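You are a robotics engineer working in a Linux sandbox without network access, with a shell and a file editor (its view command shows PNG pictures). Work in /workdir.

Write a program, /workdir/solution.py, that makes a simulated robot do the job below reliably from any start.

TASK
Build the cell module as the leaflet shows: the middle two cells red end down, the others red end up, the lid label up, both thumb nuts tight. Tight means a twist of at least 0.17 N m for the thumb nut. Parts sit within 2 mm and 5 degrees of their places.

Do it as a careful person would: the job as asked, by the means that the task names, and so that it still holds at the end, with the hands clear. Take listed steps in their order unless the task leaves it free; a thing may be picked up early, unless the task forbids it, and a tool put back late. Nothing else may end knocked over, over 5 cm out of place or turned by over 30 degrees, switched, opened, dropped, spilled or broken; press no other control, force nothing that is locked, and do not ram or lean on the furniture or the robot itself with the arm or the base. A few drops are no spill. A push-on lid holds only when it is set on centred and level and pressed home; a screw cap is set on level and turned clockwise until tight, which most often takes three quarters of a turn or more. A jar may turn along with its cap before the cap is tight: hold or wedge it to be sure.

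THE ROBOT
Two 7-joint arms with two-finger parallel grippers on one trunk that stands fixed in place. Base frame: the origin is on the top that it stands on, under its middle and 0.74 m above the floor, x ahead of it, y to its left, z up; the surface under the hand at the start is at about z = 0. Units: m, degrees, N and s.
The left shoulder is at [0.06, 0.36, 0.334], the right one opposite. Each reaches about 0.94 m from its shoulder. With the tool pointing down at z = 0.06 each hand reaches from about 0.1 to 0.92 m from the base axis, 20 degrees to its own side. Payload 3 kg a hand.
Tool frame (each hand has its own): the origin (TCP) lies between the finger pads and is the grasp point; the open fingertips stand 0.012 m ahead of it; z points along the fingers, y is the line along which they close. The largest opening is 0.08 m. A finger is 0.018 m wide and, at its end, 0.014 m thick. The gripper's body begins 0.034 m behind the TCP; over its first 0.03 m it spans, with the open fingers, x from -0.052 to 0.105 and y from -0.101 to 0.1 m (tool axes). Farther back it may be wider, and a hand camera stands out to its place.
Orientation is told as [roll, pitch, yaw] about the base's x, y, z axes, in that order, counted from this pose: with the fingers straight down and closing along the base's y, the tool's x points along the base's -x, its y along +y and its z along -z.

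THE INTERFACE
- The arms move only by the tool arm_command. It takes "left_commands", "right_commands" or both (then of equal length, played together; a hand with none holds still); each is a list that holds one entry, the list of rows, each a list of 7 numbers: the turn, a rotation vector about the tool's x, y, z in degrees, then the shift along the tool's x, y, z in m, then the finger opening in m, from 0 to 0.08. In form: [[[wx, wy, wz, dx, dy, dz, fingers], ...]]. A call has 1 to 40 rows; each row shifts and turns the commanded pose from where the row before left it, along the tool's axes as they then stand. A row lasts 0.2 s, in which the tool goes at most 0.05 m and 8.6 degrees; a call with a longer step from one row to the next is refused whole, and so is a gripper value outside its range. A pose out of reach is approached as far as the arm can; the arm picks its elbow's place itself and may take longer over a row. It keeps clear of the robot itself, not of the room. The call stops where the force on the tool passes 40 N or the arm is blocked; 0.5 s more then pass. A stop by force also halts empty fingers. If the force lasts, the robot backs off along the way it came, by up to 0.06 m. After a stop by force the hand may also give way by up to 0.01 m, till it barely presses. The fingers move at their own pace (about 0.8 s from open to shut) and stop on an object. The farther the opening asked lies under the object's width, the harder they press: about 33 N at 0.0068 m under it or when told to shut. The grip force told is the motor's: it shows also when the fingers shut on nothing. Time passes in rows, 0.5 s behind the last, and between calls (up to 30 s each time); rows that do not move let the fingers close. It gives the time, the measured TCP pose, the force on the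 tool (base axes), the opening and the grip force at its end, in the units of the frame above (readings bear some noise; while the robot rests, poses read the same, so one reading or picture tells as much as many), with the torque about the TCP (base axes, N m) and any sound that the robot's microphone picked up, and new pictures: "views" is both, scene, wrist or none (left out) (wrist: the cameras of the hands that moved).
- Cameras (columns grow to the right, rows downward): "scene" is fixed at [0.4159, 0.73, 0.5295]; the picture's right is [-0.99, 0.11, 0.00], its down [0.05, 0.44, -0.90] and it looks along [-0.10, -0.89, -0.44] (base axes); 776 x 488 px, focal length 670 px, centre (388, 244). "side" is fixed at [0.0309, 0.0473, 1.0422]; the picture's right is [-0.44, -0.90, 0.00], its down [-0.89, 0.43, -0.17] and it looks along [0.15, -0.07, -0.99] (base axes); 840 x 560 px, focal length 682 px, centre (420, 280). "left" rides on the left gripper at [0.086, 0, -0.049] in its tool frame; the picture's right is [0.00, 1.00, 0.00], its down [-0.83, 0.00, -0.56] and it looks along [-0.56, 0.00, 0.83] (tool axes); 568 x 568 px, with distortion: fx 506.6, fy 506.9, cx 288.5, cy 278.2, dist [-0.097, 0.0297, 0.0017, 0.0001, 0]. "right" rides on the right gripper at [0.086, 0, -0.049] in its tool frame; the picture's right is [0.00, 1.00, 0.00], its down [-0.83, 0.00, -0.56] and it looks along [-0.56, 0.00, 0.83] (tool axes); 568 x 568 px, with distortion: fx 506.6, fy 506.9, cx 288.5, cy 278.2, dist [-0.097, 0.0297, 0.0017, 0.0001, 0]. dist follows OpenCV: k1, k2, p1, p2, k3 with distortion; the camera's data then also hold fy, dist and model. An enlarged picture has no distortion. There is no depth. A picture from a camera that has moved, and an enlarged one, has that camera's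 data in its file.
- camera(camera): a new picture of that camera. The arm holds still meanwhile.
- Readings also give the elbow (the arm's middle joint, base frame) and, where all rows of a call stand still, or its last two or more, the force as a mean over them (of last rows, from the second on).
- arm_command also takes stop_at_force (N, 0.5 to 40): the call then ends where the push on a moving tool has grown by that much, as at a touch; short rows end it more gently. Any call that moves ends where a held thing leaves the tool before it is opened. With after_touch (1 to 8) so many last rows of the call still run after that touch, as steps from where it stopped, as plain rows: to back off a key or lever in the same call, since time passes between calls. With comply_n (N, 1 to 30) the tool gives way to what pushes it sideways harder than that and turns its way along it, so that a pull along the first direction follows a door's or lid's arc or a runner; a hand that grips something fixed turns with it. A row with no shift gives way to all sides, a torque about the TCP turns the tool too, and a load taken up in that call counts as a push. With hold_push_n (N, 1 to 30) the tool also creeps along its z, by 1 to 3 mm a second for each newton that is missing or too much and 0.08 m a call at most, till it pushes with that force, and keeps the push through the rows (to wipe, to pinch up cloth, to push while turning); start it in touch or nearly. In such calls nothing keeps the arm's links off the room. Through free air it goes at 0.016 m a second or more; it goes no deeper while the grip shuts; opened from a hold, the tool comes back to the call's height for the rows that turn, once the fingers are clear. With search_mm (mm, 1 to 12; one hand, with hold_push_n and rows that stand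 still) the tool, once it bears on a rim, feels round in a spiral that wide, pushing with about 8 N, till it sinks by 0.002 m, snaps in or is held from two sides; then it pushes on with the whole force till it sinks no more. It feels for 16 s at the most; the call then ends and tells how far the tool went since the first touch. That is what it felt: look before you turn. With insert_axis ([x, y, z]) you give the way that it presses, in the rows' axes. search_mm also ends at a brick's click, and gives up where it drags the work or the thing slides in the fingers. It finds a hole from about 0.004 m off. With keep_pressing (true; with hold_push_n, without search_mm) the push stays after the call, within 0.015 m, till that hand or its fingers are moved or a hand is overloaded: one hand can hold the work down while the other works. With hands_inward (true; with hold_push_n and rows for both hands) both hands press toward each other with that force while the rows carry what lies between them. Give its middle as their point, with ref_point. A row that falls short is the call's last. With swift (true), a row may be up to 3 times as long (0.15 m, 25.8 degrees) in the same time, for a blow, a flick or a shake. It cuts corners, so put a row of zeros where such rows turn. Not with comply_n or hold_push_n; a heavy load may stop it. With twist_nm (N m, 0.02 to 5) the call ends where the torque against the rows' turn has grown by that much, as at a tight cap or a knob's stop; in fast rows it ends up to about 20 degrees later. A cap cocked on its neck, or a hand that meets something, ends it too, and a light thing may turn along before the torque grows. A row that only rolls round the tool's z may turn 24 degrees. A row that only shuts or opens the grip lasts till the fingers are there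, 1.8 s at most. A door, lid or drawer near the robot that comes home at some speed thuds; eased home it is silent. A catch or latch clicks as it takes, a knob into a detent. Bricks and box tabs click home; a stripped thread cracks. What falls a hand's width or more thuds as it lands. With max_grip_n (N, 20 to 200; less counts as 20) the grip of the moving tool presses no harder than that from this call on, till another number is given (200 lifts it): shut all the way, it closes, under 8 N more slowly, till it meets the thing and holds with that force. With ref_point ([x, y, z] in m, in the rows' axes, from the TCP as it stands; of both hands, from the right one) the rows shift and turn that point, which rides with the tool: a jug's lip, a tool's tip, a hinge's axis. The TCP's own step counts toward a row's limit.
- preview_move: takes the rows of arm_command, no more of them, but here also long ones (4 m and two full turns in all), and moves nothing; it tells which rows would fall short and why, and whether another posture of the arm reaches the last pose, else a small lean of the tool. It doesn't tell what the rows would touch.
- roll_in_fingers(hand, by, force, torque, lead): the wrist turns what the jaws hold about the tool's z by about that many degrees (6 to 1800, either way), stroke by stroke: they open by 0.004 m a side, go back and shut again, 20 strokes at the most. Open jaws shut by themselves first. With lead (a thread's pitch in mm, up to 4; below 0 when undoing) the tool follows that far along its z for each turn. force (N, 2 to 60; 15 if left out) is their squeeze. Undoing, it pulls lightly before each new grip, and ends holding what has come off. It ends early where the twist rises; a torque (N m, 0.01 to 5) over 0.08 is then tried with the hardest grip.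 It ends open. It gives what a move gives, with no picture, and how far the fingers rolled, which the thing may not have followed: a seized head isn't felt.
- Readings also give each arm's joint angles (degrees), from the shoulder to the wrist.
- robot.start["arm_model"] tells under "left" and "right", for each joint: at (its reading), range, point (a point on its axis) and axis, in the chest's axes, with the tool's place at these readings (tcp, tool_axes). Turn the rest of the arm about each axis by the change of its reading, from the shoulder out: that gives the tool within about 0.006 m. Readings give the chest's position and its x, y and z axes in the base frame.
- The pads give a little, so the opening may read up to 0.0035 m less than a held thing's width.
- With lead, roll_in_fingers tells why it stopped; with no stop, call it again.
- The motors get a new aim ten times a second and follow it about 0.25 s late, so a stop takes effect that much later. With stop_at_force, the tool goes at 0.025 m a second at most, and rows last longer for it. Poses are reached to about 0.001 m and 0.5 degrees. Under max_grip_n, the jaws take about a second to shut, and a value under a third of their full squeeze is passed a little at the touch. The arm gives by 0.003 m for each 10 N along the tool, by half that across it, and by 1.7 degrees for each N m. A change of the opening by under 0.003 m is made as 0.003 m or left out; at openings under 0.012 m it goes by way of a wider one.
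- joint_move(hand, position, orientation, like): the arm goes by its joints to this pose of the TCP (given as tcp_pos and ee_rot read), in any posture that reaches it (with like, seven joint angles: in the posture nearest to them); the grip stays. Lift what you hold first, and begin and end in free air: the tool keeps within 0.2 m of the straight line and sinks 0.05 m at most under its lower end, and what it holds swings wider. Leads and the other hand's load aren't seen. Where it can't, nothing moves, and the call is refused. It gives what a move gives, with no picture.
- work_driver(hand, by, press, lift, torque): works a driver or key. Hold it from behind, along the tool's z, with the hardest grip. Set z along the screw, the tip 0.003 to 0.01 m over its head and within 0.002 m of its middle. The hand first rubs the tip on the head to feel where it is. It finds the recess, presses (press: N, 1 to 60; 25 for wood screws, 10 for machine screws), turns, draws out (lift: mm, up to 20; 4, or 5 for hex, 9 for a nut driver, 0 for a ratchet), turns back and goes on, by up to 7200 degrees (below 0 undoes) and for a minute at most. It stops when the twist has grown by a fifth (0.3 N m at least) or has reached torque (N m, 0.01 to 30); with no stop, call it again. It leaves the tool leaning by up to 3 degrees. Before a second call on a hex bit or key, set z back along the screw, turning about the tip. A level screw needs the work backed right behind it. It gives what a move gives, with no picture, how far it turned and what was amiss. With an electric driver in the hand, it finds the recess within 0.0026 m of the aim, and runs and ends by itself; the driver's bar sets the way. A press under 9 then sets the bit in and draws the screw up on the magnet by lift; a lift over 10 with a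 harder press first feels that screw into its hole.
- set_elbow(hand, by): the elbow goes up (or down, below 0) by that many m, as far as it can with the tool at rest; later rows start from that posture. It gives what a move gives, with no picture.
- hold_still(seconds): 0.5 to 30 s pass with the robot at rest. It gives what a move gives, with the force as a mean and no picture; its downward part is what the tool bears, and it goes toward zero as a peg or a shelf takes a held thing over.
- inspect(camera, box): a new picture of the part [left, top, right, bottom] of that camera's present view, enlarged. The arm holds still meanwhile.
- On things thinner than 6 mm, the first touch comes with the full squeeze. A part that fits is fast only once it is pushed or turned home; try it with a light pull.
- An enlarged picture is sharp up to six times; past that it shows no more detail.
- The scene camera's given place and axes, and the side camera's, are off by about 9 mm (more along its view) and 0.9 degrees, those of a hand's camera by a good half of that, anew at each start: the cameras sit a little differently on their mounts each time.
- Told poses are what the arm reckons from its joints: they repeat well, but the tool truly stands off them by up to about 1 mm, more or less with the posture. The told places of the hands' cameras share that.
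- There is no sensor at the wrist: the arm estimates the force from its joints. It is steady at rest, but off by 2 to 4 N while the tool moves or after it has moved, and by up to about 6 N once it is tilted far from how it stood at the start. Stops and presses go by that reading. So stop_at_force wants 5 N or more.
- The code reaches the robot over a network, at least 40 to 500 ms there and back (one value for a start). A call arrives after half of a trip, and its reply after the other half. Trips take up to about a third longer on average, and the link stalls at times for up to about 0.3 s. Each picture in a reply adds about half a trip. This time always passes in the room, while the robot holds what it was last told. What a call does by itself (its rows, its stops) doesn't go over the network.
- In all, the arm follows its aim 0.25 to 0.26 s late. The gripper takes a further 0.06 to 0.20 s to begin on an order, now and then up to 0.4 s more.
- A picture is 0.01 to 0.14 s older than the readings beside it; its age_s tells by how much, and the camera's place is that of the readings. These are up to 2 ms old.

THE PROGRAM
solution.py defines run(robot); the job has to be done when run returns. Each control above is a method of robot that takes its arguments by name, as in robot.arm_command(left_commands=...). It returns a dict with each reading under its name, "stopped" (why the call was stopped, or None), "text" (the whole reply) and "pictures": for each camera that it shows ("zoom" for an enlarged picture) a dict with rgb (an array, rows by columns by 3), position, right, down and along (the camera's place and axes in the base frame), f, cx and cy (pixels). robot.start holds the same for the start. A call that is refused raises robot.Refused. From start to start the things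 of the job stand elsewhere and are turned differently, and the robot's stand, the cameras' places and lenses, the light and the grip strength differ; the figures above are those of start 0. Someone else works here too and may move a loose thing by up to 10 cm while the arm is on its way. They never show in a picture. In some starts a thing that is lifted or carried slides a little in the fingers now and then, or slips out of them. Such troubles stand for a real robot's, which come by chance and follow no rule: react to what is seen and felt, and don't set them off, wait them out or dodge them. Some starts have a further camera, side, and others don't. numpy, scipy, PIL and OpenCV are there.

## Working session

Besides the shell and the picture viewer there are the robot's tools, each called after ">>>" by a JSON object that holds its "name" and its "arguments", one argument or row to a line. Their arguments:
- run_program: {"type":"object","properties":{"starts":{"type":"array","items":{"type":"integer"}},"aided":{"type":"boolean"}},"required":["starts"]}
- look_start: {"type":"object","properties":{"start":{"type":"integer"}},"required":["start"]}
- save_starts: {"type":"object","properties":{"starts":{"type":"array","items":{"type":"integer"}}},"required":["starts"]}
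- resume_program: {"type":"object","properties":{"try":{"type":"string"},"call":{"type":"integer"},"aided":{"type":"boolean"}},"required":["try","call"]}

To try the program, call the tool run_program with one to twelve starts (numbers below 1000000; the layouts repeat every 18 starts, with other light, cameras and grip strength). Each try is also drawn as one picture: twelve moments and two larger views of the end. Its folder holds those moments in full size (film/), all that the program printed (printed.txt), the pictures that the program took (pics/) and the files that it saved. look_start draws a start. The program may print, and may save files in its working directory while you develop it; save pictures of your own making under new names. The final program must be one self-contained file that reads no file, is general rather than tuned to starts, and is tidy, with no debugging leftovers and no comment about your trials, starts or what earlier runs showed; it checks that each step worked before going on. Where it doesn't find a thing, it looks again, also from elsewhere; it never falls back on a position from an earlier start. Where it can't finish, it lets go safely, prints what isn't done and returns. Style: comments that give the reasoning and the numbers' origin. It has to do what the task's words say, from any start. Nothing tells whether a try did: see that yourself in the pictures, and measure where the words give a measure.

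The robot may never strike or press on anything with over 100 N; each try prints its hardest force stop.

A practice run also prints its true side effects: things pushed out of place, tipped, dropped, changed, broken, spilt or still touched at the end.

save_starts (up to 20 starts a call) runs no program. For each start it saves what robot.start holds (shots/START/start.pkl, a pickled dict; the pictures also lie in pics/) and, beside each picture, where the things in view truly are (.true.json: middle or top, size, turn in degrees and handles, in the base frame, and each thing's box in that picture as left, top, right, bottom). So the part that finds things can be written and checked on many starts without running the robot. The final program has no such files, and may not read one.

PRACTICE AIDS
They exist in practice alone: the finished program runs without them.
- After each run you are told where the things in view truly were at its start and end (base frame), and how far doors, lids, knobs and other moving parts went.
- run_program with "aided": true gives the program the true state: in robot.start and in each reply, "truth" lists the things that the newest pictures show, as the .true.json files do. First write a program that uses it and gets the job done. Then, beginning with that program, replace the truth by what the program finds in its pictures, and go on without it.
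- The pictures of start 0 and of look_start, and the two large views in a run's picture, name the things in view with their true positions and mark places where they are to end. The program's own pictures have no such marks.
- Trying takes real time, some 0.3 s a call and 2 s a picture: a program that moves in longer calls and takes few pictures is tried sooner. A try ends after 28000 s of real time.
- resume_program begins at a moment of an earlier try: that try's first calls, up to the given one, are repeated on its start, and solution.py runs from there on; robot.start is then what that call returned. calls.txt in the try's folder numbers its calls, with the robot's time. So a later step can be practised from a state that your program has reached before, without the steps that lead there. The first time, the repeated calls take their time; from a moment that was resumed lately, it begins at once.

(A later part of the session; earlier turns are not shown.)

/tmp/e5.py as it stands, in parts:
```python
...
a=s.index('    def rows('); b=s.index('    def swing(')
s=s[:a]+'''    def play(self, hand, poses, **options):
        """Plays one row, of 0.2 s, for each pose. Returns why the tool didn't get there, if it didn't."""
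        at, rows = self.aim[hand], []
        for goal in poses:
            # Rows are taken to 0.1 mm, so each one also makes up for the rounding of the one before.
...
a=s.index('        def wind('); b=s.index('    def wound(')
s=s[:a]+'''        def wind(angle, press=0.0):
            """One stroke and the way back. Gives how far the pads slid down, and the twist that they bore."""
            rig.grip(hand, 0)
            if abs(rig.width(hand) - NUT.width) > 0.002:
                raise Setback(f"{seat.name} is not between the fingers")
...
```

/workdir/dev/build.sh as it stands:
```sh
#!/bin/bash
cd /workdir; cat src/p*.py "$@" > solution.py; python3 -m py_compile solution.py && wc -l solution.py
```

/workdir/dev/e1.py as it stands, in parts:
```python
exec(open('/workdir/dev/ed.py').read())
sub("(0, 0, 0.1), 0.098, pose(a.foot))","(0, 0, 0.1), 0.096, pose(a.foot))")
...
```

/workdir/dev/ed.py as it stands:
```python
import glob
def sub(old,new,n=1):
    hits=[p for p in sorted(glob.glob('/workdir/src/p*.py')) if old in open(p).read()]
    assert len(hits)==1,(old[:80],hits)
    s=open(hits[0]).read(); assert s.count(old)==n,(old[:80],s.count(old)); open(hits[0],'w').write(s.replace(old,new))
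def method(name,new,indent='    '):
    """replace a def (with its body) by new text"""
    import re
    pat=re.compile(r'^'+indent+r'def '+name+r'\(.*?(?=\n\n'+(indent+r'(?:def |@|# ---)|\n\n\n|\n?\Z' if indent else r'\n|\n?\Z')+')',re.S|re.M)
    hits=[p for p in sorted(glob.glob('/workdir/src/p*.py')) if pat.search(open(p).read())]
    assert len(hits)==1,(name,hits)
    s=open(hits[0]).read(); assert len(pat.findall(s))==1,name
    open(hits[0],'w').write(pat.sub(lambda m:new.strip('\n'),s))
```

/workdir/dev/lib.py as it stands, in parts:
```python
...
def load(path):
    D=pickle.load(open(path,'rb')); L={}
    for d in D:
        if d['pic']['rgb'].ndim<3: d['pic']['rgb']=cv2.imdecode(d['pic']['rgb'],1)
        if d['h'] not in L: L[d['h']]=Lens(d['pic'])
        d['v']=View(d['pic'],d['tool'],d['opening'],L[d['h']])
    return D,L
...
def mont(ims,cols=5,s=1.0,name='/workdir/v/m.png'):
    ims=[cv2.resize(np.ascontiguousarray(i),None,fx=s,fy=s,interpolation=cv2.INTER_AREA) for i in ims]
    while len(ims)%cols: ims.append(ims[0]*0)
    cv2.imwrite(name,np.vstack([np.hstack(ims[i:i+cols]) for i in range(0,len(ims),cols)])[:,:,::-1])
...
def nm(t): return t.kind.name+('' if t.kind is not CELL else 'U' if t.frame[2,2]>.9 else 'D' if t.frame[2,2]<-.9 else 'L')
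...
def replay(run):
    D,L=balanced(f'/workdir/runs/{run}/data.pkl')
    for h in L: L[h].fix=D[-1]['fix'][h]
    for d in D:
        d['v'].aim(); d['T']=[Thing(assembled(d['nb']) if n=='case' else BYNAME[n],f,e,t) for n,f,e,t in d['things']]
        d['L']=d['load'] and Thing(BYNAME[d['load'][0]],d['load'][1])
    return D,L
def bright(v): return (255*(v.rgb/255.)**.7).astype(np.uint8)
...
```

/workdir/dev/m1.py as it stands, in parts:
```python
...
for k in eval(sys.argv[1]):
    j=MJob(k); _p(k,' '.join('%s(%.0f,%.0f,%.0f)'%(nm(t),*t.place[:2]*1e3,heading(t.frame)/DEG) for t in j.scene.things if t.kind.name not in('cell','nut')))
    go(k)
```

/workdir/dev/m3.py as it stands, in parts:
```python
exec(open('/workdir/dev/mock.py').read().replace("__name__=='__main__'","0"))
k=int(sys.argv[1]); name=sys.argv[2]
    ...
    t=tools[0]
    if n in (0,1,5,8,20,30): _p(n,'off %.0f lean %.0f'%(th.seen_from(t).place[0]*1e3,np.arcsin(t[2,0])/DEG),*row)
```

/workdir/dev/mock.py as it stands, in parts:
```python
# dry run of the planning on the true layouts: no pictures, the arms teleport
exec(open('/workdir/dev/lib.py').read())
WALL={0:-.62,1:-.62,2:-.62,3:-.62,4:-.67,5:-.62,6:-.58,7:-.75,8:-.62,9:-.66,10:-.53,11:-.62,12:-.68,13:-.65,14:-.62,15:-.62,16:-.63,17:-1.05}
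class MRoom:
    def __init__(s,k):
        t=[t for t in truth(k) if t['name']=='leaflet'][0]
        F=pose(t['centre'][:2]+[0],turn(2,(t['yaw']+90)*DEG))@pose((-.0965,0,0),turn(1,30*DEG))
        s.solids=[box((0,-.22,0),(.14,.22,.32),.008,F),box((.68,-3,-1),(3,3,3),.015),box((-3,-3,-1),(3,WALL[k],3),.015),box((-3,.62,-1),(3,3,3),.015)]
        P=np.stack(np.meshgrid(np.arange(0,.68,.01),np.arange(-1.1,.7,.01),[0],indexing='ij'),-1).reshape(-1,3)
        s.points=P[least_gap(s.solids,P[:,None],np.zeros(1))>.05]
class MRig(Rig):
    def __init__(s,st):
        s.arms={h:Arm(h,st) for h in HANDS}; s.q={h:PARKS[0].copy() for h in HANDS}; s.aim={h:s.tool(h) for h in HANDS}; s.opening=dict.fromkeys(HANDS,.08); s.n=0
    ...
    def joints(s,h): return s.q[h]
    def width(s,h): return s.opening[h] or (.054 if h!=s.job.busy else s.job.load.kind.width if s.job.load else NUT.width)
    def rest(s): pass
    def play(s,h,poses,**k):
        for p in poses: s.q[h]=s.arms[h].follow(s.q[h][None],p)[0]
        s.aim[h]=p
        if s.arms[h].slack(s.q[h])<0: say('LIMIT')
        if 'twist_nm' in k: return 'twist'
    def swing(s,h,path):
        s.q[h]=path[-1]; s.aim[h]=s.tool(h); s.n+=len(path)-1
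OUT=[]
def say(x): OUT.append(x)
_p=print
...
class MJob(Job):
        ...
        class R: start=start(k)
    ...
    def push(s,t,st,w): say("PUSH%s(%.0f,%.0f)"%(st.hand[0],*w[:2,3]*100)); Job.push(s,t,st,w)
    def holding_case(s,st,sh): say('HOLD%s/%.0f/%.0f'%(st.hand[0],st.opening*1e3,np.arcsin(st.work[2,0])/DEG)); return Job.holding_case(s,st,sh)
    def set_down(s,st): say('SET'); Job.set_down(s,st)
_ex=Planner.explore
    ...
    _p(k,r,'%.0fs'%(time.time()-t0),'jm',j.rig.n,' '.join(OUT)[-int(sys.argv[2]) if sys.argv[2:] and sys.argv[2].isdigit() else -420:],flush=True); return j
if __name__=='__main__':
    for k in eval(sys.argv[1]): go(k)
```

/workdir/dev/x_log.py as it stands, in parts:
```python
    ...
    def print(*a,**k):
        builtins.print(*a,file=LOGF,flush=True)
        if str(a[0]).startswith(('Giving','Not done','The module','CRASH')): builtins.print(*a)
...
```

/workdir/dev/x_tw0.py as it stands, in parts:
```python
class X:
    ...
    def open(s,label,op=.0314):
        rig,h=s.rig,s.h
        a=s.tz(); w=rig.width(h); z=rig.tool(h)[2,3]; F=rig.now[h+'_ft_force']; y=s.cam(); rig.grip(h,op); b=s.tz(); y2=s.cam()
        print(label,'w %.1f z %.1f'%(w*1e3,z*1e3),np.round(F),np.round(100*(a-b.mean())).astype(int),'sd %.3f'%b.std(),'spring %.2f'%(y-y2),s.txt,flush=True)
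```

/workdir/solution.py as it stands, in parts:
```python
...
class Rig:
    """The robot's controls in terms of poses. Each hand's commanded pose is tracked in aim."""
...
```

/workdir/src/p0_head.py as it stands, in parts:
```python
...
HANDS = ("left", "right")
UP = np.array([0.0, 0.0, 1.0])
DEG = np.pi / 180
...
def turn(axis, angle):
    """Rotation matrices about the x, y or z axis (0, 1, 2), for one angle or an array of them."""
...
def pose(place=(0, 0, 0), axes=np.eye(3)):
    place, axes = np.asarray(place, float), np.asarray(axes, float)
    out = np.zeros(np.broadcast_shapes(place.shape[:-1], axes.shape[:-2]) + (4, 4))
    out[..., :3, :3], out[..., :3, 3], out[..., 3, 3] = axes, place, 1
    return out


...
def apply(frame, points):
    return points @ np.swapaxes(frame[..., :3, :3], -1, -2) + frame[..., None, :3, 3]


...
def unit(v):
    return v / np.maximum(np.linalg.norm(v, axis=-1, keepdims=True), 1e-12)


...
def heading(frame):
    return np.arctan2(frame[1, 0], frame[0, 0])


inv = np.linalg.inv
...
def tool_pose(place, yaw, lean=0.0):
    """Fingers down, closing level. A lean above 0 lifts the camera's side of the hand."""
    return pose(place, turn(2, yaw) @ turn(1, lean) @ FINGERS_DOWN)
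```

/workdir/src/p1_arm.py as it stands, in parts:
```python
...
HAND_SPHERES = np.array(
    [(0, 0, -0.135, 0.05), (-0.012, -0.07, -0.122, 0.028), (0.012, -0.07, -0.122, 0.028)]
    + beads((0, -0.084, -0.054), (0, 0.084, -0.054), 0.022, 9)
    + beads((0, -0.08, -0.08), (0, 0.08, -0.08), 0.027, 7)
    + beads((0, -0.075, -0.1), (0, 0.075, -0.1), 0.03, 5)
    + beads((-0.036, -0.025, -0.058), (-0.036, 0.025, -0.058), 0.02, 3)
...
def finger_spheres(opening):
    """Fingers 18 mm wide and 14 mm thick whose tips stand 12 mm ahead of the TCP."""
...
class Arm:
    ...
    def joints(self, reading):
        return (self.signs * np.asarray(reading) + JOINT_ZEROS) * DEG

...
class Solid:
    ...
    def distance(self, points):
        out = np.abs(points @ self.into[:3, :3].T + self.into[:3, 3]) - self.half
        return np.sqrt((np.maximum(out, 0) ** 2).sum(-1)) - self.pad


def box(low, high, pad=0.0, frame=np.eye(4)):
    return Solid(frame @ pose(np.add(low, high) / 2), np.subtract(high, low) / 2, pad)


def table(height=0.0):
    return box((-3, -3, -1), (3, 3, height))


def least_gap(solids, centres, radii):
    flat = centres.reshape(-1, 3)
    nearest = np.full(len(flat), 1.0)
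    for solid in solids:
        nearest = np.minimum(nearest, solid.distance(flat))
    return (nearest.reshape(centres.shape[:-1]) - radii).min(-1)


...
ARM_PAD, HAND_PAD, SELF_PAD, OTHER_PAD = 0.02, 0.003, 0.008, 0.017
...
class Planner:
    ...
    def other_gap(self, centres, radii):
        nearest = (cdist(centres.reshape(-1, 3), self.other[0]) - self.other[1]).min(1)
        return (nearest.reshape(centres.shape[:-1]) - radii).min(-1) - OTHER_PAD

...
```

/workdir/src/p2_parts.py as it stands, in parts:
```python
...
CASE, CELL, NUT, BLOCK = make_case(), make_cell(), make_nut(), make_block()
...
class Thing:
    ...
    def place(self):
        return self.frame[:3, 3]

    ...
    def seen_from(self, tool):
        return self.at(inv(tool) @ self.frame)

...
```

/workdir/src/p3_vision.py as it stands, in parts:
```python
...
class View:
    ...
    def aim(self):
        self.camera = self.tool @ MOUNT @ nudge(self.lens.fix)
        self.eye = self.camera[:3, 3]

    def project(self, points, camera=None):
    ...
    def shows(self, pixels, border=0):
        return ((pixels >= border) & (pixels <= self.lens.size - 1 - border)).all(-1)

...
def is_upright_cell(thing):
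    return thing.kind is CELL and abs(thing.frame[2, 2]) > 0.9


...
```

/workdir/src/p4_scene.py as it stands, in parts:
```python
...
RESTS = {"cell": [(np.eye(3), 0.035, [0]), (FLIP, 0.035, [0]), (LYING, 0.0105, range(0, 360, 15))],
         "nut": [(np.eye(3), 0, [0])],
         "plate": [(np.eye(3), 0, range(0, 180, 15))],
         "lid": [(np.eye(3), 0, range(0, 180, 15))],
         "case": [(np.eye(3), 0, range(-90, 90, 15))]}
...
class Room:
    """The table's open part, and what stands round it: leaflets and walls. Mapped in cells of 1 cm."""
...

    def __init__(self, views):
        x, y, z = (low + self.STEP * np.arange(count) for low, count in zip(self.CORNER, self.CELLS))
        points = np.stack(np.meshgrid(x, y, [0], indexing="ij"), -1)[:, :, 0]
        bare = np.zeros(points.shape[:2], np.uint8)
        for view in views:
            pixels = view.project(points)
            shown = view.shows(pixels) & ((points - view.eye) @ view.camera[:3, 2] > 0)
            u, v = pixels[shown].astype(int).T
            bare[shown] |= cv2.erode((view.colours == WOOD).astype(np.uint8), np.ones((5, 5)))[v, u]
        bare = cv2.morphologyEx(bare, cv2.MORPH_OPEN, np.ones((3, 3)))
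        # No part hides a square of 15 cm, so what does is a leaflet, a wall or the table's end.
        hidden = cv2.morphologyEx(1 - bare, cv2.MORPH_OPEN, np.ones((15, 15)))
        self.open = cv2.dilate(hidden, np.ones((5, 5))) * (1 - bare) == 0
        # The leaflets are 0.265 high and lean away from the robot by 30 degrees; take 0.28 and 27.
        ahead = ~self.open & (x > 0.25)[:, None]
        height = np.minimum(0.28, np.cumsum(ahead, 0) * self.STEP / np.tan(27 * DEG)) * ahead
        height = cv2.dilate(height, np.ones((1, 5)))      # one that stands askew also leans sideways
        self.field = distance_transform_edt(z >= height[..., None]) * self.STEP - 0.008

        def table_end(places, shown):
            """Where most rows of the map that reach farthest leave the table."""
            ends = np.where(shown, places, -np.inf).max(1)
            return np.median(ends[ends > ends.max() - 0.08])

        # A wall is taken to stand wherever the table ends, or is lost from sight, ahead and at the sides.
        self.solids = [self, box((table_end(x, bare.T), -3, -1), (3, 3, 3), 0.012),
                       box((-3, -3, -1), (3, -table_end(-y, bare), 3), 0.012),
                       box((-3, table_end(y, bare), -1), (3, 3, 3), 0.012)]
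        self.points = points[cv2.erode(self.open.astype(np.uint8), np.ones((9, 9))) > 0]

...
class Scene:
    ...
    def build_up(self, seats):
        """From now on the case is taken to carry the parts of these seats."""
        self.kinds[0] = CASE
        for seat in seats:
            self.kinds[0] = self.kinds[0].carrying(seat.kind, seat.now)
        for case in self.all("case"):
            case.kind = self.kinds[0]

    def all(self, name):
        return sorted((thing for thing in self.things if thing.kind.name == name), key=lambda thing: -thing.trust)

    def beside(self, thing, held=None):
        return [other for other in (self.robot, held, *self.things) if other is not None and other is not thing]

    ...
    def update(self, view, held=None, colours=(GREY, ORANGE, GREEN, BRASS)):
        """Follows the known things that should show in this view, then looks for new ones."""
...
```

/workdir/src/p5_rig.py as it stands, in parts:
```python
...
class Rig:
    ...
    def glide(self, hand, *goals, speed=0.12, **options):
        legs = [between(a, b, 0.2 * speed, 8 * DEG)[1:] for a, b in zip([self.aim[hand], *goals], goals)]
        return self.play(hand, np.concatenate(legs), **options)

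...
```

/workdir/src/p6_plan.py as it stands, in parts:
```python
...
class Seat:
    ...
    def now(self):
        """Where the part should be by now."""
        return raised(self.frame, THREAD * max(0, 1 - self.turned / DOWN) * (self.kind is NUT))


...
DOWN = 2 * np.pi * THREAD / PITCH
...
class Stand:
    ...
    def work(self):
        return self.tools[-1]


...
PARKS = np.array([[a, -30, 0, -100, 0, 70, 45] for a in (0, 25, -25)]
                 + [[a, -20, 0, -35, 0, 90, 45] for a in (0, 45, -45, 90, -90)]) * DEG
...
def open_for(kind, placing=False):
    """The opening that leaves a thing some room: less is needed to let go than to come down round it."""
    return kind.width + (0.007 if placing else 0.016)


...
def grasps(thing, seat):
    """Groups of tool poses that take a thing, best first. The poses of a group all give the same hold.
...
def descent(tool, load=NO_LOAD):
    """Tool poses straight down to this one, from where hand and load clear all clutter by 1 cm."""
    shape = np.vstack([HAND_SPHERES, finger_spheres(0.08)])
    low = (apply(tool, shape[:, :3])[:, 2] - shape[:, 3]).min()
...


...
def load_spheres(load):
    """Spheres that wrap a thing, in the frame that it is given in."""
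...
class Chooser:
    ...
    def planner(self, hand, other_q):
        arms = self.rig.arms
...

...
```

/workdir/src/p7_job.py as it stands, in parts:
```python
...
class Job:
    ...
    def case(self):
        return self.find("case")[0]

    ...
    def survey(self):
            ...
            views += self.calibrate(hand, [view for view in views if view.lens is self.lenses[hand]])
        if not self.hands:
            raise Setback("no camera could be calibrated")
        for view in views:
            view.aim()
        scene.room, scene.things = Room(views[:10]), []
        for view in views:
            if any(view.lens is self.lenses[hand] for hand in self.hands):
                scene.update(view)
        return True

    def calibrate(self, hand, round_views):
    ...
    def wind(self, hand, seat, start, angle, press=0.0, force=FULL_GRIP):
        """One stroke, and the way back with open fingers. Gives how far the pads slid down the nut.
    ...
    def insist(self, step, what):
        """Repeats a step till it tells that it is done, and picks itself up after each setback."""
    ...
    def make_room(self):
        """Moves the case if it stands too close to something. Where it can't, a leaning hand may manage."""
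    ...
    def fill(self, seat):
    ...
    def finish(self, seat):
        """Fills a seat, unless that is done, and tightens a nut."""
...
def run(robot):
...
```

```bash
cd /workdir; python3 - <<'E'
s=open('dev/mock.py').read()
s=s.replace("        if 'twist_nm' in k: return 'twist'\n","")
s=s.replace("    def holding_case(s,st,sh): say('HOLD%s/%.0f/%.0f'%(st.hand[0],st.opening*1e3,np.arcsin(st.work[2,0])/DEG)); return Job.holding_case(s,st,sh)\n","""    def wind(s,h,seat,start,a,press=0,force=0): s.rig.now={h+'_grip_force':30}; Job.wind(s,h,seat,start,a,press); return .003
    def follow_spin(s,h,seat): return 0
""")
s=s.replace("(.054 if h!=s.job.busy else s.job.load.kind.width if s.job.load else NUT.width)","(s.job.load.kind.width if s.job.load else NUT.width)")
s=s.replace("if __name__=='__main__':","""def from_run(run,idx=-1):
    D,L=replay(run); d=D[idx]; j=MJob(int(run.split('start')[1])%18); j.scene.room=Room([x['v'] for x in D[:10]]); j.scene.things=d['T']
    j.filled=j.seats[:d['filled']]; j.done=list(j.filled)
    for s in j.filled: s.turned=DOWN
    j.scene.build_up(j.filled); return j,D
if __name__=='__main__':""")
open('dev/mock.py','w').write(s)
E
cat > dev/m4.py <<'E'
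exec(open('/workdir/dev/mock.py').read().replace("__name__=='__main__'","0"))
j,D=from_run(sys.argv[1]); name=sys.argv[2]
ch=j.choose; th=j.scene.all(name)[0]; seat=j.seats[len(j.done)]
_p([(nm(t),np.round(t.place*1e3).tolist(),round(heading(t.frame)/DEG)) for t in j.scene.things], 'axis',th.frame[:3,2])
solids=[table(),*j.scene.beside(th)[1:]]; fing=finger_spheres(open_for(th.kind))
for n,tools in enumerate(grasps(th,None)):
    best={}
    for hand in HANDS:
        for tool in tools:
            chain=descent(tool,th.seen_from(tool)); pl=ch.planner(hand,PARKS[0])
            shape=np.vstack([HAND_SPHERES*(*pl.arm.mirror[6],1),fing]); c=apply(chain,shape[:,:3]); r=shape[:,3]
            g=(least_gap(pl.body,c,r).min()-SELF_PAD,least_gap(pl.furniture,c,r).min(),least_gap(solids[1:],c,r).min(),pl.other_gap(c,r).min())
            if hand not in best or min(g)>min(best[hand][0]): best[hand]=(g,heading(tool)/DEG%360-180)
    t=tools[0]
    _p(n,'off %.0f lean %.0f'%(th.seen_from(t).place[0]*1e3,np.arcsin(t[2,0])/DEG),*['%s b%.0f f%.0f s%.0f o%.0f yaw%.0f'%(h[0],*np.array(g)*1e3,y) for h,(g,y) in best.items()])
    if n>int(sys.argv[3]): break
E
python3 dev/m4.py 016_start24 nut 10; python3 dev/m4.py 016_start18 cell 14
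```

```text
[('nut', [387.0, -14.0, -0.0], 0), ('case', [245.0, 81.0, -0.0], -86), ('block', [254.0, 257.0, -1.0], -92)] axis [-0.  0.  1.]
0 off 0 lean 0 l b194 f-21 s20 o289 yaw0 r b194 f-21 s20 o304 yaw0
1 off -3 lean 10 l b207 f-20 s44 o258 yaw135 r b211 f-20 s44 o301 yaw135
2 off 3 lean -10 l b186 f-8 s16 o275 yaw0 r b186 f-8 s16 o290 yaw0
3 off -5 lean 20 l b198 f-15 s6 o261 yaw-135 r b192 f-15 s6 o278 yaw-135
4 off 5 lean -20 l b181 f-5 s15 o262 yaw0 r b181 f-5 s15 o278 yaw0
5 off -8 lean 30 l b181 f-15 s14 o249 yaw150 r b195 f-15 s14 o262 yaw150
6 off -11 lean 40 l b169 f-5 s1 o229 yaw180 r b169 f-5 s-3 o246 yaw180
7 off -12 lean 50 l b151 f-5 s-11 o225 yaw180 r b167 f-15 s-11 o232 yaw135
[('nut', [328.0, -50.0, -0.0], 0), ('lid', [258.0, -277.0, -0.0], 7), ('plate', [135.0, -180.0, -0.0], 172), ('nut', [300.0, -191.0, -0.0], 0), ('block', [230.0, 138.0, -0.0], -79), ('case', [158.0, -52.0, 0.0], 60), ('cellL', [101.0, 35.0, 11.0], -21)] axis [ 0.932 -0.362  0.   ]
0 off -0 lean 0 l b-28 f286 s17 o166 yaw-21 r b-28 f286 s17 o112 yaw-21
1 off 0 lean 0 l b-28 f237 s-17 o163 yaw159 r b-28 f237 s-17 o101 yaw159
2 off -24 lean 0 l b-35 f274 s36 o174 yaw-21 r b-35 f274 s36 o98 yaw-21
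3 off -24 lean 0 l b-22 f214 s-10 o158 yaw159 r b-22 f214 s-10 o116 yaw159
4 off -1 lean 10 l b-18 f276 s7 o162 yaw-21 r b-18 f276 s7 o122 yaw-21
5 off -1 lean 10 l b-35 f250 s-8 o168 yaw159 r b-35 f250 s-8 o91 yaw159
6 off -24 lean 10 l b-35 f284 s25 o168 yaw-21 r b-35 f284 s25 o108 yaw-21
7 off -24 lean 10 l b-28 f228 s-15 o162 yaw159 r b-28 f228 s-15 o104 yaw159
8 off 1 lean -10 l b-35 f289 s26 o172 yaw-21 r b-35 f289 s26 o102 yaw-21
9 off 1 lean -10 l b-28 f226 s-19 o159 yaw159 r b-28 f226 s-19 o114 yaw159
10 off -23 lean -10 l b-35 f267 s47 o181 yaw-21 r b-35 f267 s47 o90 yaw-21
11 off -23 lean -10 l b-12 f203 s-15 o156 yaw159 r b-12 f203 s-15 o130 yaw159
12 off -2 lean 20 l b-10 f266 s-4 o160 yaw-21 r b-10 f266 s-4 o135 yaw-21
13 off -2 lean 20 l b-35 f266 s4 o177 yaw159 r b-35 f266 s4 o85 yaw159
14 off -24 lean 20 l b-30 f289 s15 o165 yaw-21 r b-30 f289 s15 o119 yaw-21
15 off -24 lean 20 l b-31 f244 s-15 o168 yaw159 r b-31 f244 s-15 o96 yaw159
```

```bash
cd /workdir; cat > /tmp/a.py <<'E'
exec(open('/workdir/dev/mock.py').read().replace("__name__=='__main__'","0"))
j,D=from_run('016_start24'); R=j.scene.room
for jj in range(128,148):
    _p('%5.0f'%((R.CORNER[1]+jj*.01)*1e3),''.join('.' if R.open[i,jj] else '#' for i in range(60,85)), ' '.join('%3.0f'%(R.distance(np.array([[.42,R.CORNER[1]+jj*.01,z]]))[0]*1e3) for z in (.02,.07,.12)))
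_p('x from',R.CORNER[0]+.6)
rm=MRoom(6); _p([rm.solids[0].distance(np.array([[.42,-.01,z]]))[0]+.008 for z in (.02,.07,.12)])
ims=[bright(d['v']) for d in D[:10] if d['v'].shows(d['v'].project(np.array([.42,-.01,0])),30)]
mont(ims[:3],3,.6)
E
rm -f v/m.png; python3 /tmp/a.py
```

```text
 -120 .............############   6  22  43
 -110 .............############   2  20  42
 -100 .............############   2  20  42
  -90 ............#############   2  20  42
  -80 ............#############   2  20  42
  -70 .............############   2  20  36
  -60 .............############   2  14  29
  -50 .............############   2   6  25
  -40 .............############  -8   2  24
  -30 ............#############  -8   2  24
  -20 ..........###############  -8   2  24
  -10 ..........###############  -8   2  24
    0 ............#############  -8   2  24
   10 ............#############  -8   2  24
   20 ............#############   2   6  25
   30 ............#############   2  14  29
   40 ............#############   2  20  36
   50 ............#############   2  20  42
   60 ............#############   2  20  42
   70 ............#############   2  20  42
x from 0.3
[np.float64(0.011078895282394474), np.float64(0.03607889528239444), np.float64(0.06107889528239446)]
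```

View /workdir/v/m.png

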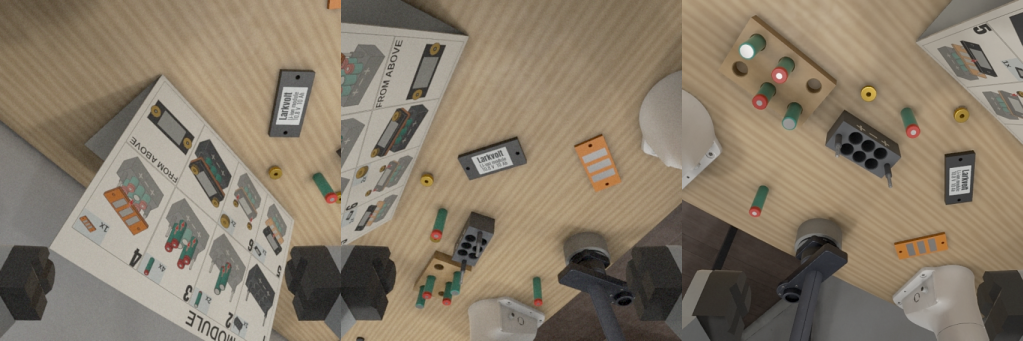

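```bash
cd /workdir; cat > /tmp/e.py <<'E'
exec(open('/workdir/dev/ed.py').read())
sub("    def __init__(self, views):\n        x, y, z","    def __init__(self, views, things=()):\n        x, y, z")
sub("""        bare = cv2.morphologyEx(bare, cv2.MORPH_OPEN, np.ones((3, 3)))
""","""        for thing in things:      # what hides the table next to a leaflet is not to be taken for part of it
            bare[thing.distance(points.reshape(-1, 3)).reshape(bare.shape) < 0.015] = 1
        bare = cv2.morphologyEx(bare, cv2.MORPH_OPEN, np.ones((3, 3)))
""")
sub("np.minimum(0.28, np.cumsum(ahead, 0) * self.STEP","np.minimum(0.28, (np.cumsum(ahead, 0) - 0.5) * self.STEP")
sub("""                scene.update(view)
        return True""","""                scene.update(view)
        scene.room = Room(views[:10], scene.things)
        return True""")
E
python3 /tmp/e.py; sed -i "s/j.scene.room=Room(\[x\['v'\] for x in D\[:10\]\])/j.scene.room=Room([x['v'] for x in D[:10]],D[19]['T'])/" dev/mock.py
cat > dev/m5.py <<'E'
exec(open('/workdir/dev/mock.py').read().replace("__name__=='__main__'","0"))
for run in sys.argv[1:]:
    j,D=from_run(run); OUT.clear(); t0=time.time()
    try:
        for seat in j.seats[len(j.done):]: j.insist(lambda:j.finish(seat),seat.name)
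        r='OK'
    except GiveUp as e: r='GIVEUP '+str(e)
    _p(run,r,'%.0fs'%(time.time()-t0),' '.join(OUT)[:300])
E
python3 dev/m4.py 016_start24 nut 3; python3 dev/m5.py 016_start24;  python3 dev/m4.py 016_start18 cell 40 | tail -16 | cut -c1-48
```

```text
[('nut', [387.0, -14.0, -0.0], 0), ('case', [245.0, 81.0, -0.0], -86), ('block', [254.0, 257.0, -1.0], -92)] axis [-0.  0.  1.]
0 off 0 lean 0 l b194 f1 s20 o289 yaw0 r b194 f1 s20 o304 yaw0
1 off -3 lean 10 l b205 f-9 s27 o294 yaw0 r b205 f-9 s27 o314 yaw0
2 off 3 lean -10 l b186 f14 s16 o275 yaw0 r b186 f14 s16 o290 yaw0
3 off -5 lean 20 l b198 f-8 s36 o250 yaw150 r b210 f-8 s36 o280 yaw150
4 off 5 lean -20 l b181 f16 s15 o262 yaw0 r b181 f16 s15 o278 yaw0
016_start24 OK 3s DRAG(-5,-2,0) l:nut/-10 l:nut
16 off 2 lean -20 l b-35 f285 s37 o179 yaw-21 r 
17 off 2 lean -20 l b-24 f221 s-21 o158 yaw159 r
18 off -21 lean -20 l b-35 f262 s47 o190 yaw-21 
19 off -21 lean -20 l b-2 f197 s-18 o156 yaw159 
20 off -3 lean 30 l b-7 f252 s-16 o160 yaw-21 r 
21 off -3 lean 30 l b-41 f281 s18 o187 yaw159 r 
22 off -24 lean 30 l b-24 f273 s5 o164 yaw-21 r 
23 off -24 lean 30 l b-35 f264 s-4 o177 yaw159 r
24 off -4 lean 40 l b-8 f230 s-31 o163 yaw-21 r 
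25 off -4 lean 40 l b-53 f266 s34 o198 yaw159 r 
26 off -22 lean 40 l b-17 f252 s-17 o165 yaw-21 
27 off -22 lean 40 l b-38 f281 s12 o188 yaw159 r
28 off -4 lean 50 l b-5 f208 s-39 o168 yaw-21 r 
29 off -4 lean 50 l b-54 f253 s48 o207 yaw159 r 
30 off -20 lean 50 l b-15 f230 s-36 o170 yaw-21 
31 off -20 lean 50 l b-50 f276 s25 o197 yaw159 r
```

```bash
cd /workdir; grep -n "" runs/016_start30/calls.txt | sed -n '262,290p' | cut -c1-260; cat dev/x_base.py | head -50; python3 - <<'E'
exec(open('/workdir/dev/lib.py').read())
D,L=replay('016_start30')
for i in (38,39):
    d=D[i]; print(i,d['h'],d['tool'][:3,3],[(nm(t),np.round(t.place*1e3).tolist()) for t in d['T']])
mont([bright(D[38]['v']),bright(D[39]['v'])],2,.7)
E
```

```text
262:262 571.2 s joint_move
263:263 573.3 s joint_move
264:264 575.4 s joint_move
265:265 576.5 s hold_still
266:266 576.6 s camera
267:267 577.7 s arm_command
268:268 579.7 s arm_command
269:269 580.8 s hold_still
270:270 581.9 s hold_still
271:271 612.7 s arm_command
272:272 615.2 s joint_move
273:273 617.3 s joint_move
274:274 620.0 s joint_move
275:275 621.1 s hold_still
276:276 621.2 s camera
277:277 622.4 s arm_command
278:278 624.3 s arm_command
279:279 625.4 s hold_still
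280:280 626.5 s hold_still
281:281 628.7 s arm_command
282:282 631.4 s joint_move
283:283 633.5 s joint_move
284:284 635.6 s joint_move
285:285 636.7 s hold_still
286:286 636.8 s camera
287:287 637.9 s arm_command
288:288 639.9 s arm_command
289:289 641.0 s hold_still
290:290 642.1 s hold_still


import pickle
def run(robot):
    rig=Rig(robot); out=[]
    def ok(h,tool,op):
        step=inv(rig.aim[h])@tool
        row=np.r_[Rotation.from_matrix(step[:3,:3]).as_rotvec(degrees=True),step[:3,3],op].tolist()
        t=robot.preview_move(**{h+'_commands':[[row]]})['text']
        return 'no clear posture' not in t and 'no posture' not in t, t
    foot=rig.arms['left'].foot; texts=set()
    for h in HANDS:
        for az,z,twist,lean,op in ([(a,.063,0,l,.037) for a in (-60,10) for l in (0,30,50,70,85)]+[(-60,.016,0,l,.037) for l in (0,30,50)]
                +[(-60,.063,180,0,.037),(-60,.063,180,-20,.037),(-60,.0135,90,0,.07),(-60,.0135,-90,0,.07),(-60,.063,90,0,.037),(-60,.063,90,50,.037),(-60,.063,45,60,.037),(-60,.063,-45,60,.037)]):
            def tool(r): return tool_pose(foot*(1,1,0)+(r*np.cos(az*DEG),r*np.sin(az*DEG),z),(az+twist)*DEG,lean*DEG)
            lo,hi=.07,.26
            good,t=ok(h,tool(hi),op)
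            if good:
                for _ in range(6):
                    m=(lo+hi)/2; g,t=ok(h,tool(m),op); texts.add(t[:400] if len(texts)<6 else '')
                    lo,hi=(lo,m) if g else (m,hi)
            out.append(dict(h=h,az=az,z=z,twist=twist,lean=lean,op=op,r=hi if good else None,tool=tool(hi),t=t))
    pickle.dump((out,texts),open('base.pkl','wb')); print(len(out))
38 right [0.119 0.26  0.188] [('lid', [326.0, -217.0, -0.0]), ('nut', [394.0, 23.0, 0.0]), ('plate', [183.0, -183.0, -0.0]), ('cellU', [119.0, 260.0, 35.0]), ('nut', [268.0, 66.0, -0.0]), ('block', [269.0, 173.0, -0.0]), ('case', [200.0, 0.0, 0.0])]
39 left [0.118 0.261 0.188] [('lid', [326.0, -217.0, -0.0]), ('nut', [394.0, 23.0, 0.0]), ('plate', [183.0, -183.0, -0.0]), ('cellU', [118.0, 260.0, 35.0]), ('nut', [268.0, 66.0, -0.0]), ('block', [269.0, 173.0, -0.0]), ('case', [200.0, 0.0, 0.0])]
```

View /workdir/v/m.png

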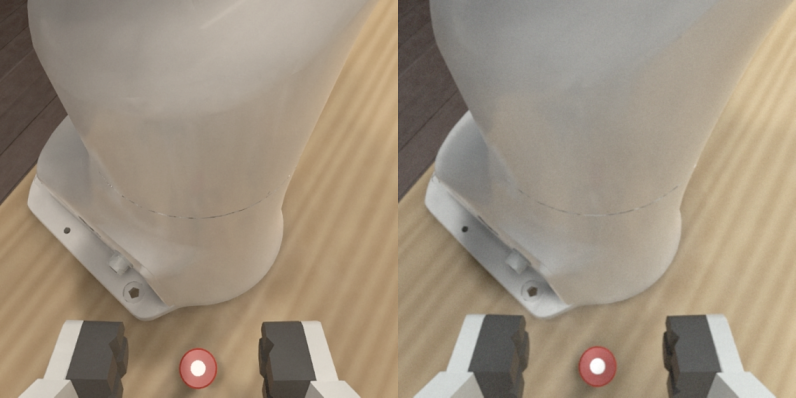

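```bash
cd /workdir; cat > dev/x_b2.py <<'E'


def run(robot):
    rig=Rig(robot); h=[h for h in HANDS if rig.tool(h)[2,3]<.25][0]; top=rig.aim[h]; print(h,top[:3,3],np.round(rig.joints(h)/DEG))
    foot=rig.arms['left'].foot; cell=np.array([.1185,.2603,.063]); out=unit((cell-foot)*(1,1,0)); yaw=-60*DEG; first=[1]
    def rows(a,b,op):
        st=inv(a)@b; return [np.r_[Rotation.from_matrix(st[:3,:3]).as_rotvec(degrees=True),st[:3,3],op].tolist()]
    for back,dz,lean,op in [(0,0,60,37),(6,0,60,37),(10,0,60,37),(14,0,60,37),(6,0,60,30),(6,0,50,37),(6,0,70,37),(6,0,80,37),(6,6,60,37),(6,0,40,37)]:
        rig.opening[h]=op*1e-3
        goal=tool_pose(cell+out*back*1e-3+UP*dz*1e-3,yaw,lean*DEG); up=pose(goal[:3,3]*(1,1,0)+UP*.188,goal[:3,:3])
        rig.glide(h,up)
        t=robot.preview_move(**{h+'_commands':[rows(rig.aim[h],goal,op*1e-3)]})['text']
        f=rig.glide(h,goal,stop_at_force=9); e=(rig.tool(h)[:3,3]-goal[:3,3])*1e3
        x=[l for l in rig.now['text'].split('\n') if not l.startswith(('left','right','chest','clock'))]
        print((back,dz,lean,op),f,'out %.1f dz %.1f'%(e@out,e[2]),'|',t[:330 if first[0] else 90].replace('\n',' '),'|',str(x)[:300 if first[0] else 40]); first[0]=0
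        rig.glide(h,up)
E
dev/build.sh dev/x_b2.py
```

```text
2168 solution.py
```

>>> {"name": "resume_program", "arguments": {
  "try": "016_start30",
  "call": 266,
  "aided": true
}}

```text
start 30: the program ran to its end; ended at 657 s after 40 calls; force stops 0; side effects: none; picture: runs/027_start30/film.png
truly, at the start (base frame, m): cell case middle [0.1, 0.119, 0.051], turned 11.0 degrees; battery cell middle [0.119, 0.26, 0.035], turned 8.0 degrees; battery cell middle [0.243, 0.172, 0.041], turned -88.0 degrees; battery cell middle [0.291, 0.224, 0.041], turned -88.0 degrees; battery cell middle [0.245, 0.122, 0.041], turned -88.0 degrees; battery cell middle [0.293, 0.174, 0.041], turned -88.0 degrees; battery cell middle [0.401, 0.112, 0.035], turned -79.0 degrees; contact plate middle [0.183, -0.183, 0.004], turned -93.0 degrees; module lid middle [0.326, -0.216, 0.006], turned -103.0 degrees; thumb nut middle [0.268, 0.066, 0.007], turned 179.0 degrees; thumb nut middle [0.394, 0.023, 0.007], turned -71.0 degrees; leaflet middle [0.546, -0.013, 0.133], turned -86.0 degrees
truly, at the end (base frame, m): cell case middle [0.205, 0.02, 0.051], turned -2.0 degrees; battery cell middle [0.119, 0.26, 0.035], turned 8.0 degrees; battery cell middle [0.179, 0.008, 0.039], turned -150.0 degrees; battery cell middle [0.205, 0.032, 0.039], turned 165.0 degrees; battery cell middle [0.204, 0.007, 0.039], turned -131.0 degrees; battery cell middle [0.18, 0.033, 0.039], turned -47.0 degrees; battery cell middle [0.229, 0.006, 0.039], turned -50.0 degrees; contact plate middle [0.183, -0.183, 0.004], turned -93.0 degrees; module lid middle [0.326, -0.216, 0.006], turned -103.0 degrees; thumb nut middle [0.268, 0.066, 0.007], turned 179.0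 degrees; thumb nut middle [0.394, 0.023, 0.007], turned -71.0 degrees; cell block middle [0.271, 0.172, 0.012], turned -85.0 degrees
right [0.1194 0.2606 0.1878] [  43.   24.   39. -123.  109.  154.   79.]
(0, 0, 60, 37) it fell short out -0.5 dz 89.9 | right hand would fall short: row 1 (row 1: the arm would meet the robot's body; short by 0.09 m and 0.0 degrees; no clear posture reaches the last pose from here; it does with the tool turned by [26.0, 15.0, 0.0] degrees about the base axes) | []
(6, 0, 60, 37) None out 0.2 dz 0.2 | every row is in reach | []
(10, 0, 60, 37) None out 1.0 dz -0.5 | every row is in reach | []
(14, 0, 60, 37) None out 0.5 dz -0.1 | every row is in reach | []
(6, 0, 60, 30) None out 0.3 dz -0.1 | every row is in reach | []
(6, 0, 50, 37) None out 0.5 dz -0.2 | every row is in reach | []
(6, 0, 70, 37) None out 0.2 dz -0.1 | every row is in reach | []
(6, 0, 80, 37) stopped in row 6 (right hand): the arm was blocked (hand on something outside); the commanded pose is now the measured one out -2.1 dz 28.2 | every row is in reach | ['the right wrist leant on something, up
(6, 6, 60, 37) None out 0.3 dz -0.2 | every row is in reach | ['hardest press of base, trunk or arm so
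(6, 0, 40, 37) None out 1.2 dz 0.1 | every row is in reach | ['hardest press of base, trunk or arm so
```

```bash
cd /workdir; cat > dev/m6.py <<'E'
# random drop places: can the part be fetched and seated?
exec(open('/workdir/dev/mock.py').read().replace("__name__=='__main__'","0"))
def trial(n):
    rng=np.random.default_rng(n); k=n%18; j=MJob(k); OUT.clear()
    j.make_room(); stage=rng.choice([1,3,5,5,6,7,8,9]); seat=j.seats[stage]; src=None
    for s in j.seats[:stage+1]:
        c=[t for t in j.scene.all(s.kind.name) if t.frame[2,2]*s.frame[2,2]>-.5]; c.sort(key=lambda t:-abs(t.frame[2,2])); src=c[0]; j.scene.things.remove(src)
    if seat.kind is CELL:
        for t in j.scene.all('cell'):
            if t.frame[2,2]*seat.frame[2,2]>-.5: j.scene.things.remove(t)
    if seat.kind is NUT:
        for t in j.scene.all('nut'): j.scene.things.remove(t)
    j.filled=j.seats[:stage]; j.done=list(j.filled)
    for s in j.filled: s.turned=DOWN
    j.scene.build_up(j.filled); case=j.case()
    hard=[box((0,0,0),(0,0,.06),.047)]+[box((-.04,0,0),(0,0,.1),.075,pose(a.foot)) for a in j.rig.arms.values()]+j.scene.room.solids+j.scene.things
    while 1:
        p=src.place+(case.place-src.place)*rng.random()**2+rng.normal(0,.06,3)
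        ax,z,_=RESTS[seat.kind.name][-1 if seat.kind is CELL else 0]; t=Thing(seat.kind,pose((p[0],p[1],z),turn(2,rng.random()*6.28)@ax),.003)
        sp=load_spheres(t)
        if least_gap(hard,sp[None,:,:3],sp[:,3])[0]>-.002 and p[0]>0.02: break
    j.scene.things.append(t); OUT.clear(); t0=time.time(); where='%s(%.0f,%.0f,%.0f)'%(nm(t),*t.place[:2]*1e3,heading(t.frame)/DEG)
    if VERBOSE: return j,t,seat
    try: j.insist(lambda:j.fill(seat),seat.name); r='ok'
    except GiveUp as e: r='GIVEUP'
    return r,'%d L%d %s %s case(%.0f,%.0f) %.0fs %s'%(n,k,r,where,*case.place[:2]*1e3,time.time()-t0,' '.join(OUT)[:110])
VERBOSE=0
if __name__=='__main__':
    import multiprocessing as mp
    with mp.Pool(2) as P: R=list(P.imap(trial,eval(sys.argv[1])))
    for r,l in R:
        if r!='ok' or sys.argv[2:]: _p(l)
    _p(sum(r=='ok' for r,_ in R),'of',len(R),'direct',sum(len(l.split('s ')[-1].split())==1 for _,l in R))
E
export OMP_NUM_THREADS=1 OPENBLAS_NUM_THREADS=1; time timeout 570 python3 dev/m6.py "range(72)"
```

```text
35 L17 GIVEUP cellL(340,-358,58) case(336,-642) 97s DRAG(-1,-1,0) r:case DRAG(0,-0,0) r:case DRAG(0,0,0) r:case DRAG(0,0,0) r:case DRAG(0,0,0) r:case DRAG(0,0,0) 
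42 L6 GIVEUP cellL(175,223,-87) case(245,82) 27s 
49 L13 GIVEUP cellL(157,-28,-39) case(222,-132) 153s DRAG(-1,-3,0) l:case DRAG(0,-0,0) l:case DRAG(-0,-0,0) l:case DRAG(-0,-0,0) l:case DRAG(0,0,0) l:case DRAG(-0,
54 L0 GIVEUP cellL(216,33,171) case(160,-40) 14s 
60 L6 GIVEUP cellL(349,82,-116) case(245,82) 40s DRAG(-1,-0,0) r:case PUSHl(-3,-5) DRAG(0,0,0) r:case DRAG(0,0,0) r:case DRAG(0,-0,0) r:case DRAG(-0,0,0) r:cas
68 L14 GIVEUP cellL(318,-14,-111) case(221,-41) 25s PUSHl(6,-2) DRAG(2,0,0) l:case DRAG(0,-0,0) l:case DRAG(-0,-0,0) l:case DRAG(0,0,0) l:case DRAG(-0,-0,0) l:cas
66 of 72 direct 37
real	4m58.561s
user	9m41.009s
sys	0m6.178s
```

```bash
cd /workdir; cat > dev/m7.py <<'E'
exec(open('/workdir/dev/m6.py').read().replace("if __name__=='__main__':\n    import","if 0:\n    import")); VERBOSE=1
ims=[]
for n in eval(sys.argv[1]):
    j,th,seat=trial(n); im=np.full((400,400,3),255,np.uint8); c=th.place
    P=np.stack(np.meshgrid(np.linspace(.2,-.2,400),np.linspace(.2,-.2,400),[0],indexing='ij'),-1).reshape(-1,3)+c*(1,1,0)
    for z,col in ((.07,(255,200,200)),(.005,(150,150,150))):
        Q=P+UP*z
        for s in j.scene.room.solids+j.choose.planner('left',PARKS[0]).body: im.reshape(-1,3)[s.distance(Q)<=0]=col
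    for t in sorted(j.scene.things,key=lambda t:t.kind is not BLOCK):
        im.reshape(-1,3)[t.distance(P+UP*(.03 if is_upright_cell(t) else .006))<=0]=dict(block=(200,170,120),cell=(0,170,0),nut=(200,200,0),case=(0,0,0),plate=(255,130,0),lid=(80,80,160))[t.kind.name]
    cv2.putText(im,'%d %s'%(n,seat.name),(5,20),0,.6,(255,0,0)); im[-1]=0; im[:,-1]=0; ims.append(im)
mont(ims,3,.8)
E
rm -f v/m.png; python3 dev/m7.py "[35,42,49,54,60,68]"
```

```text
(no output)
```

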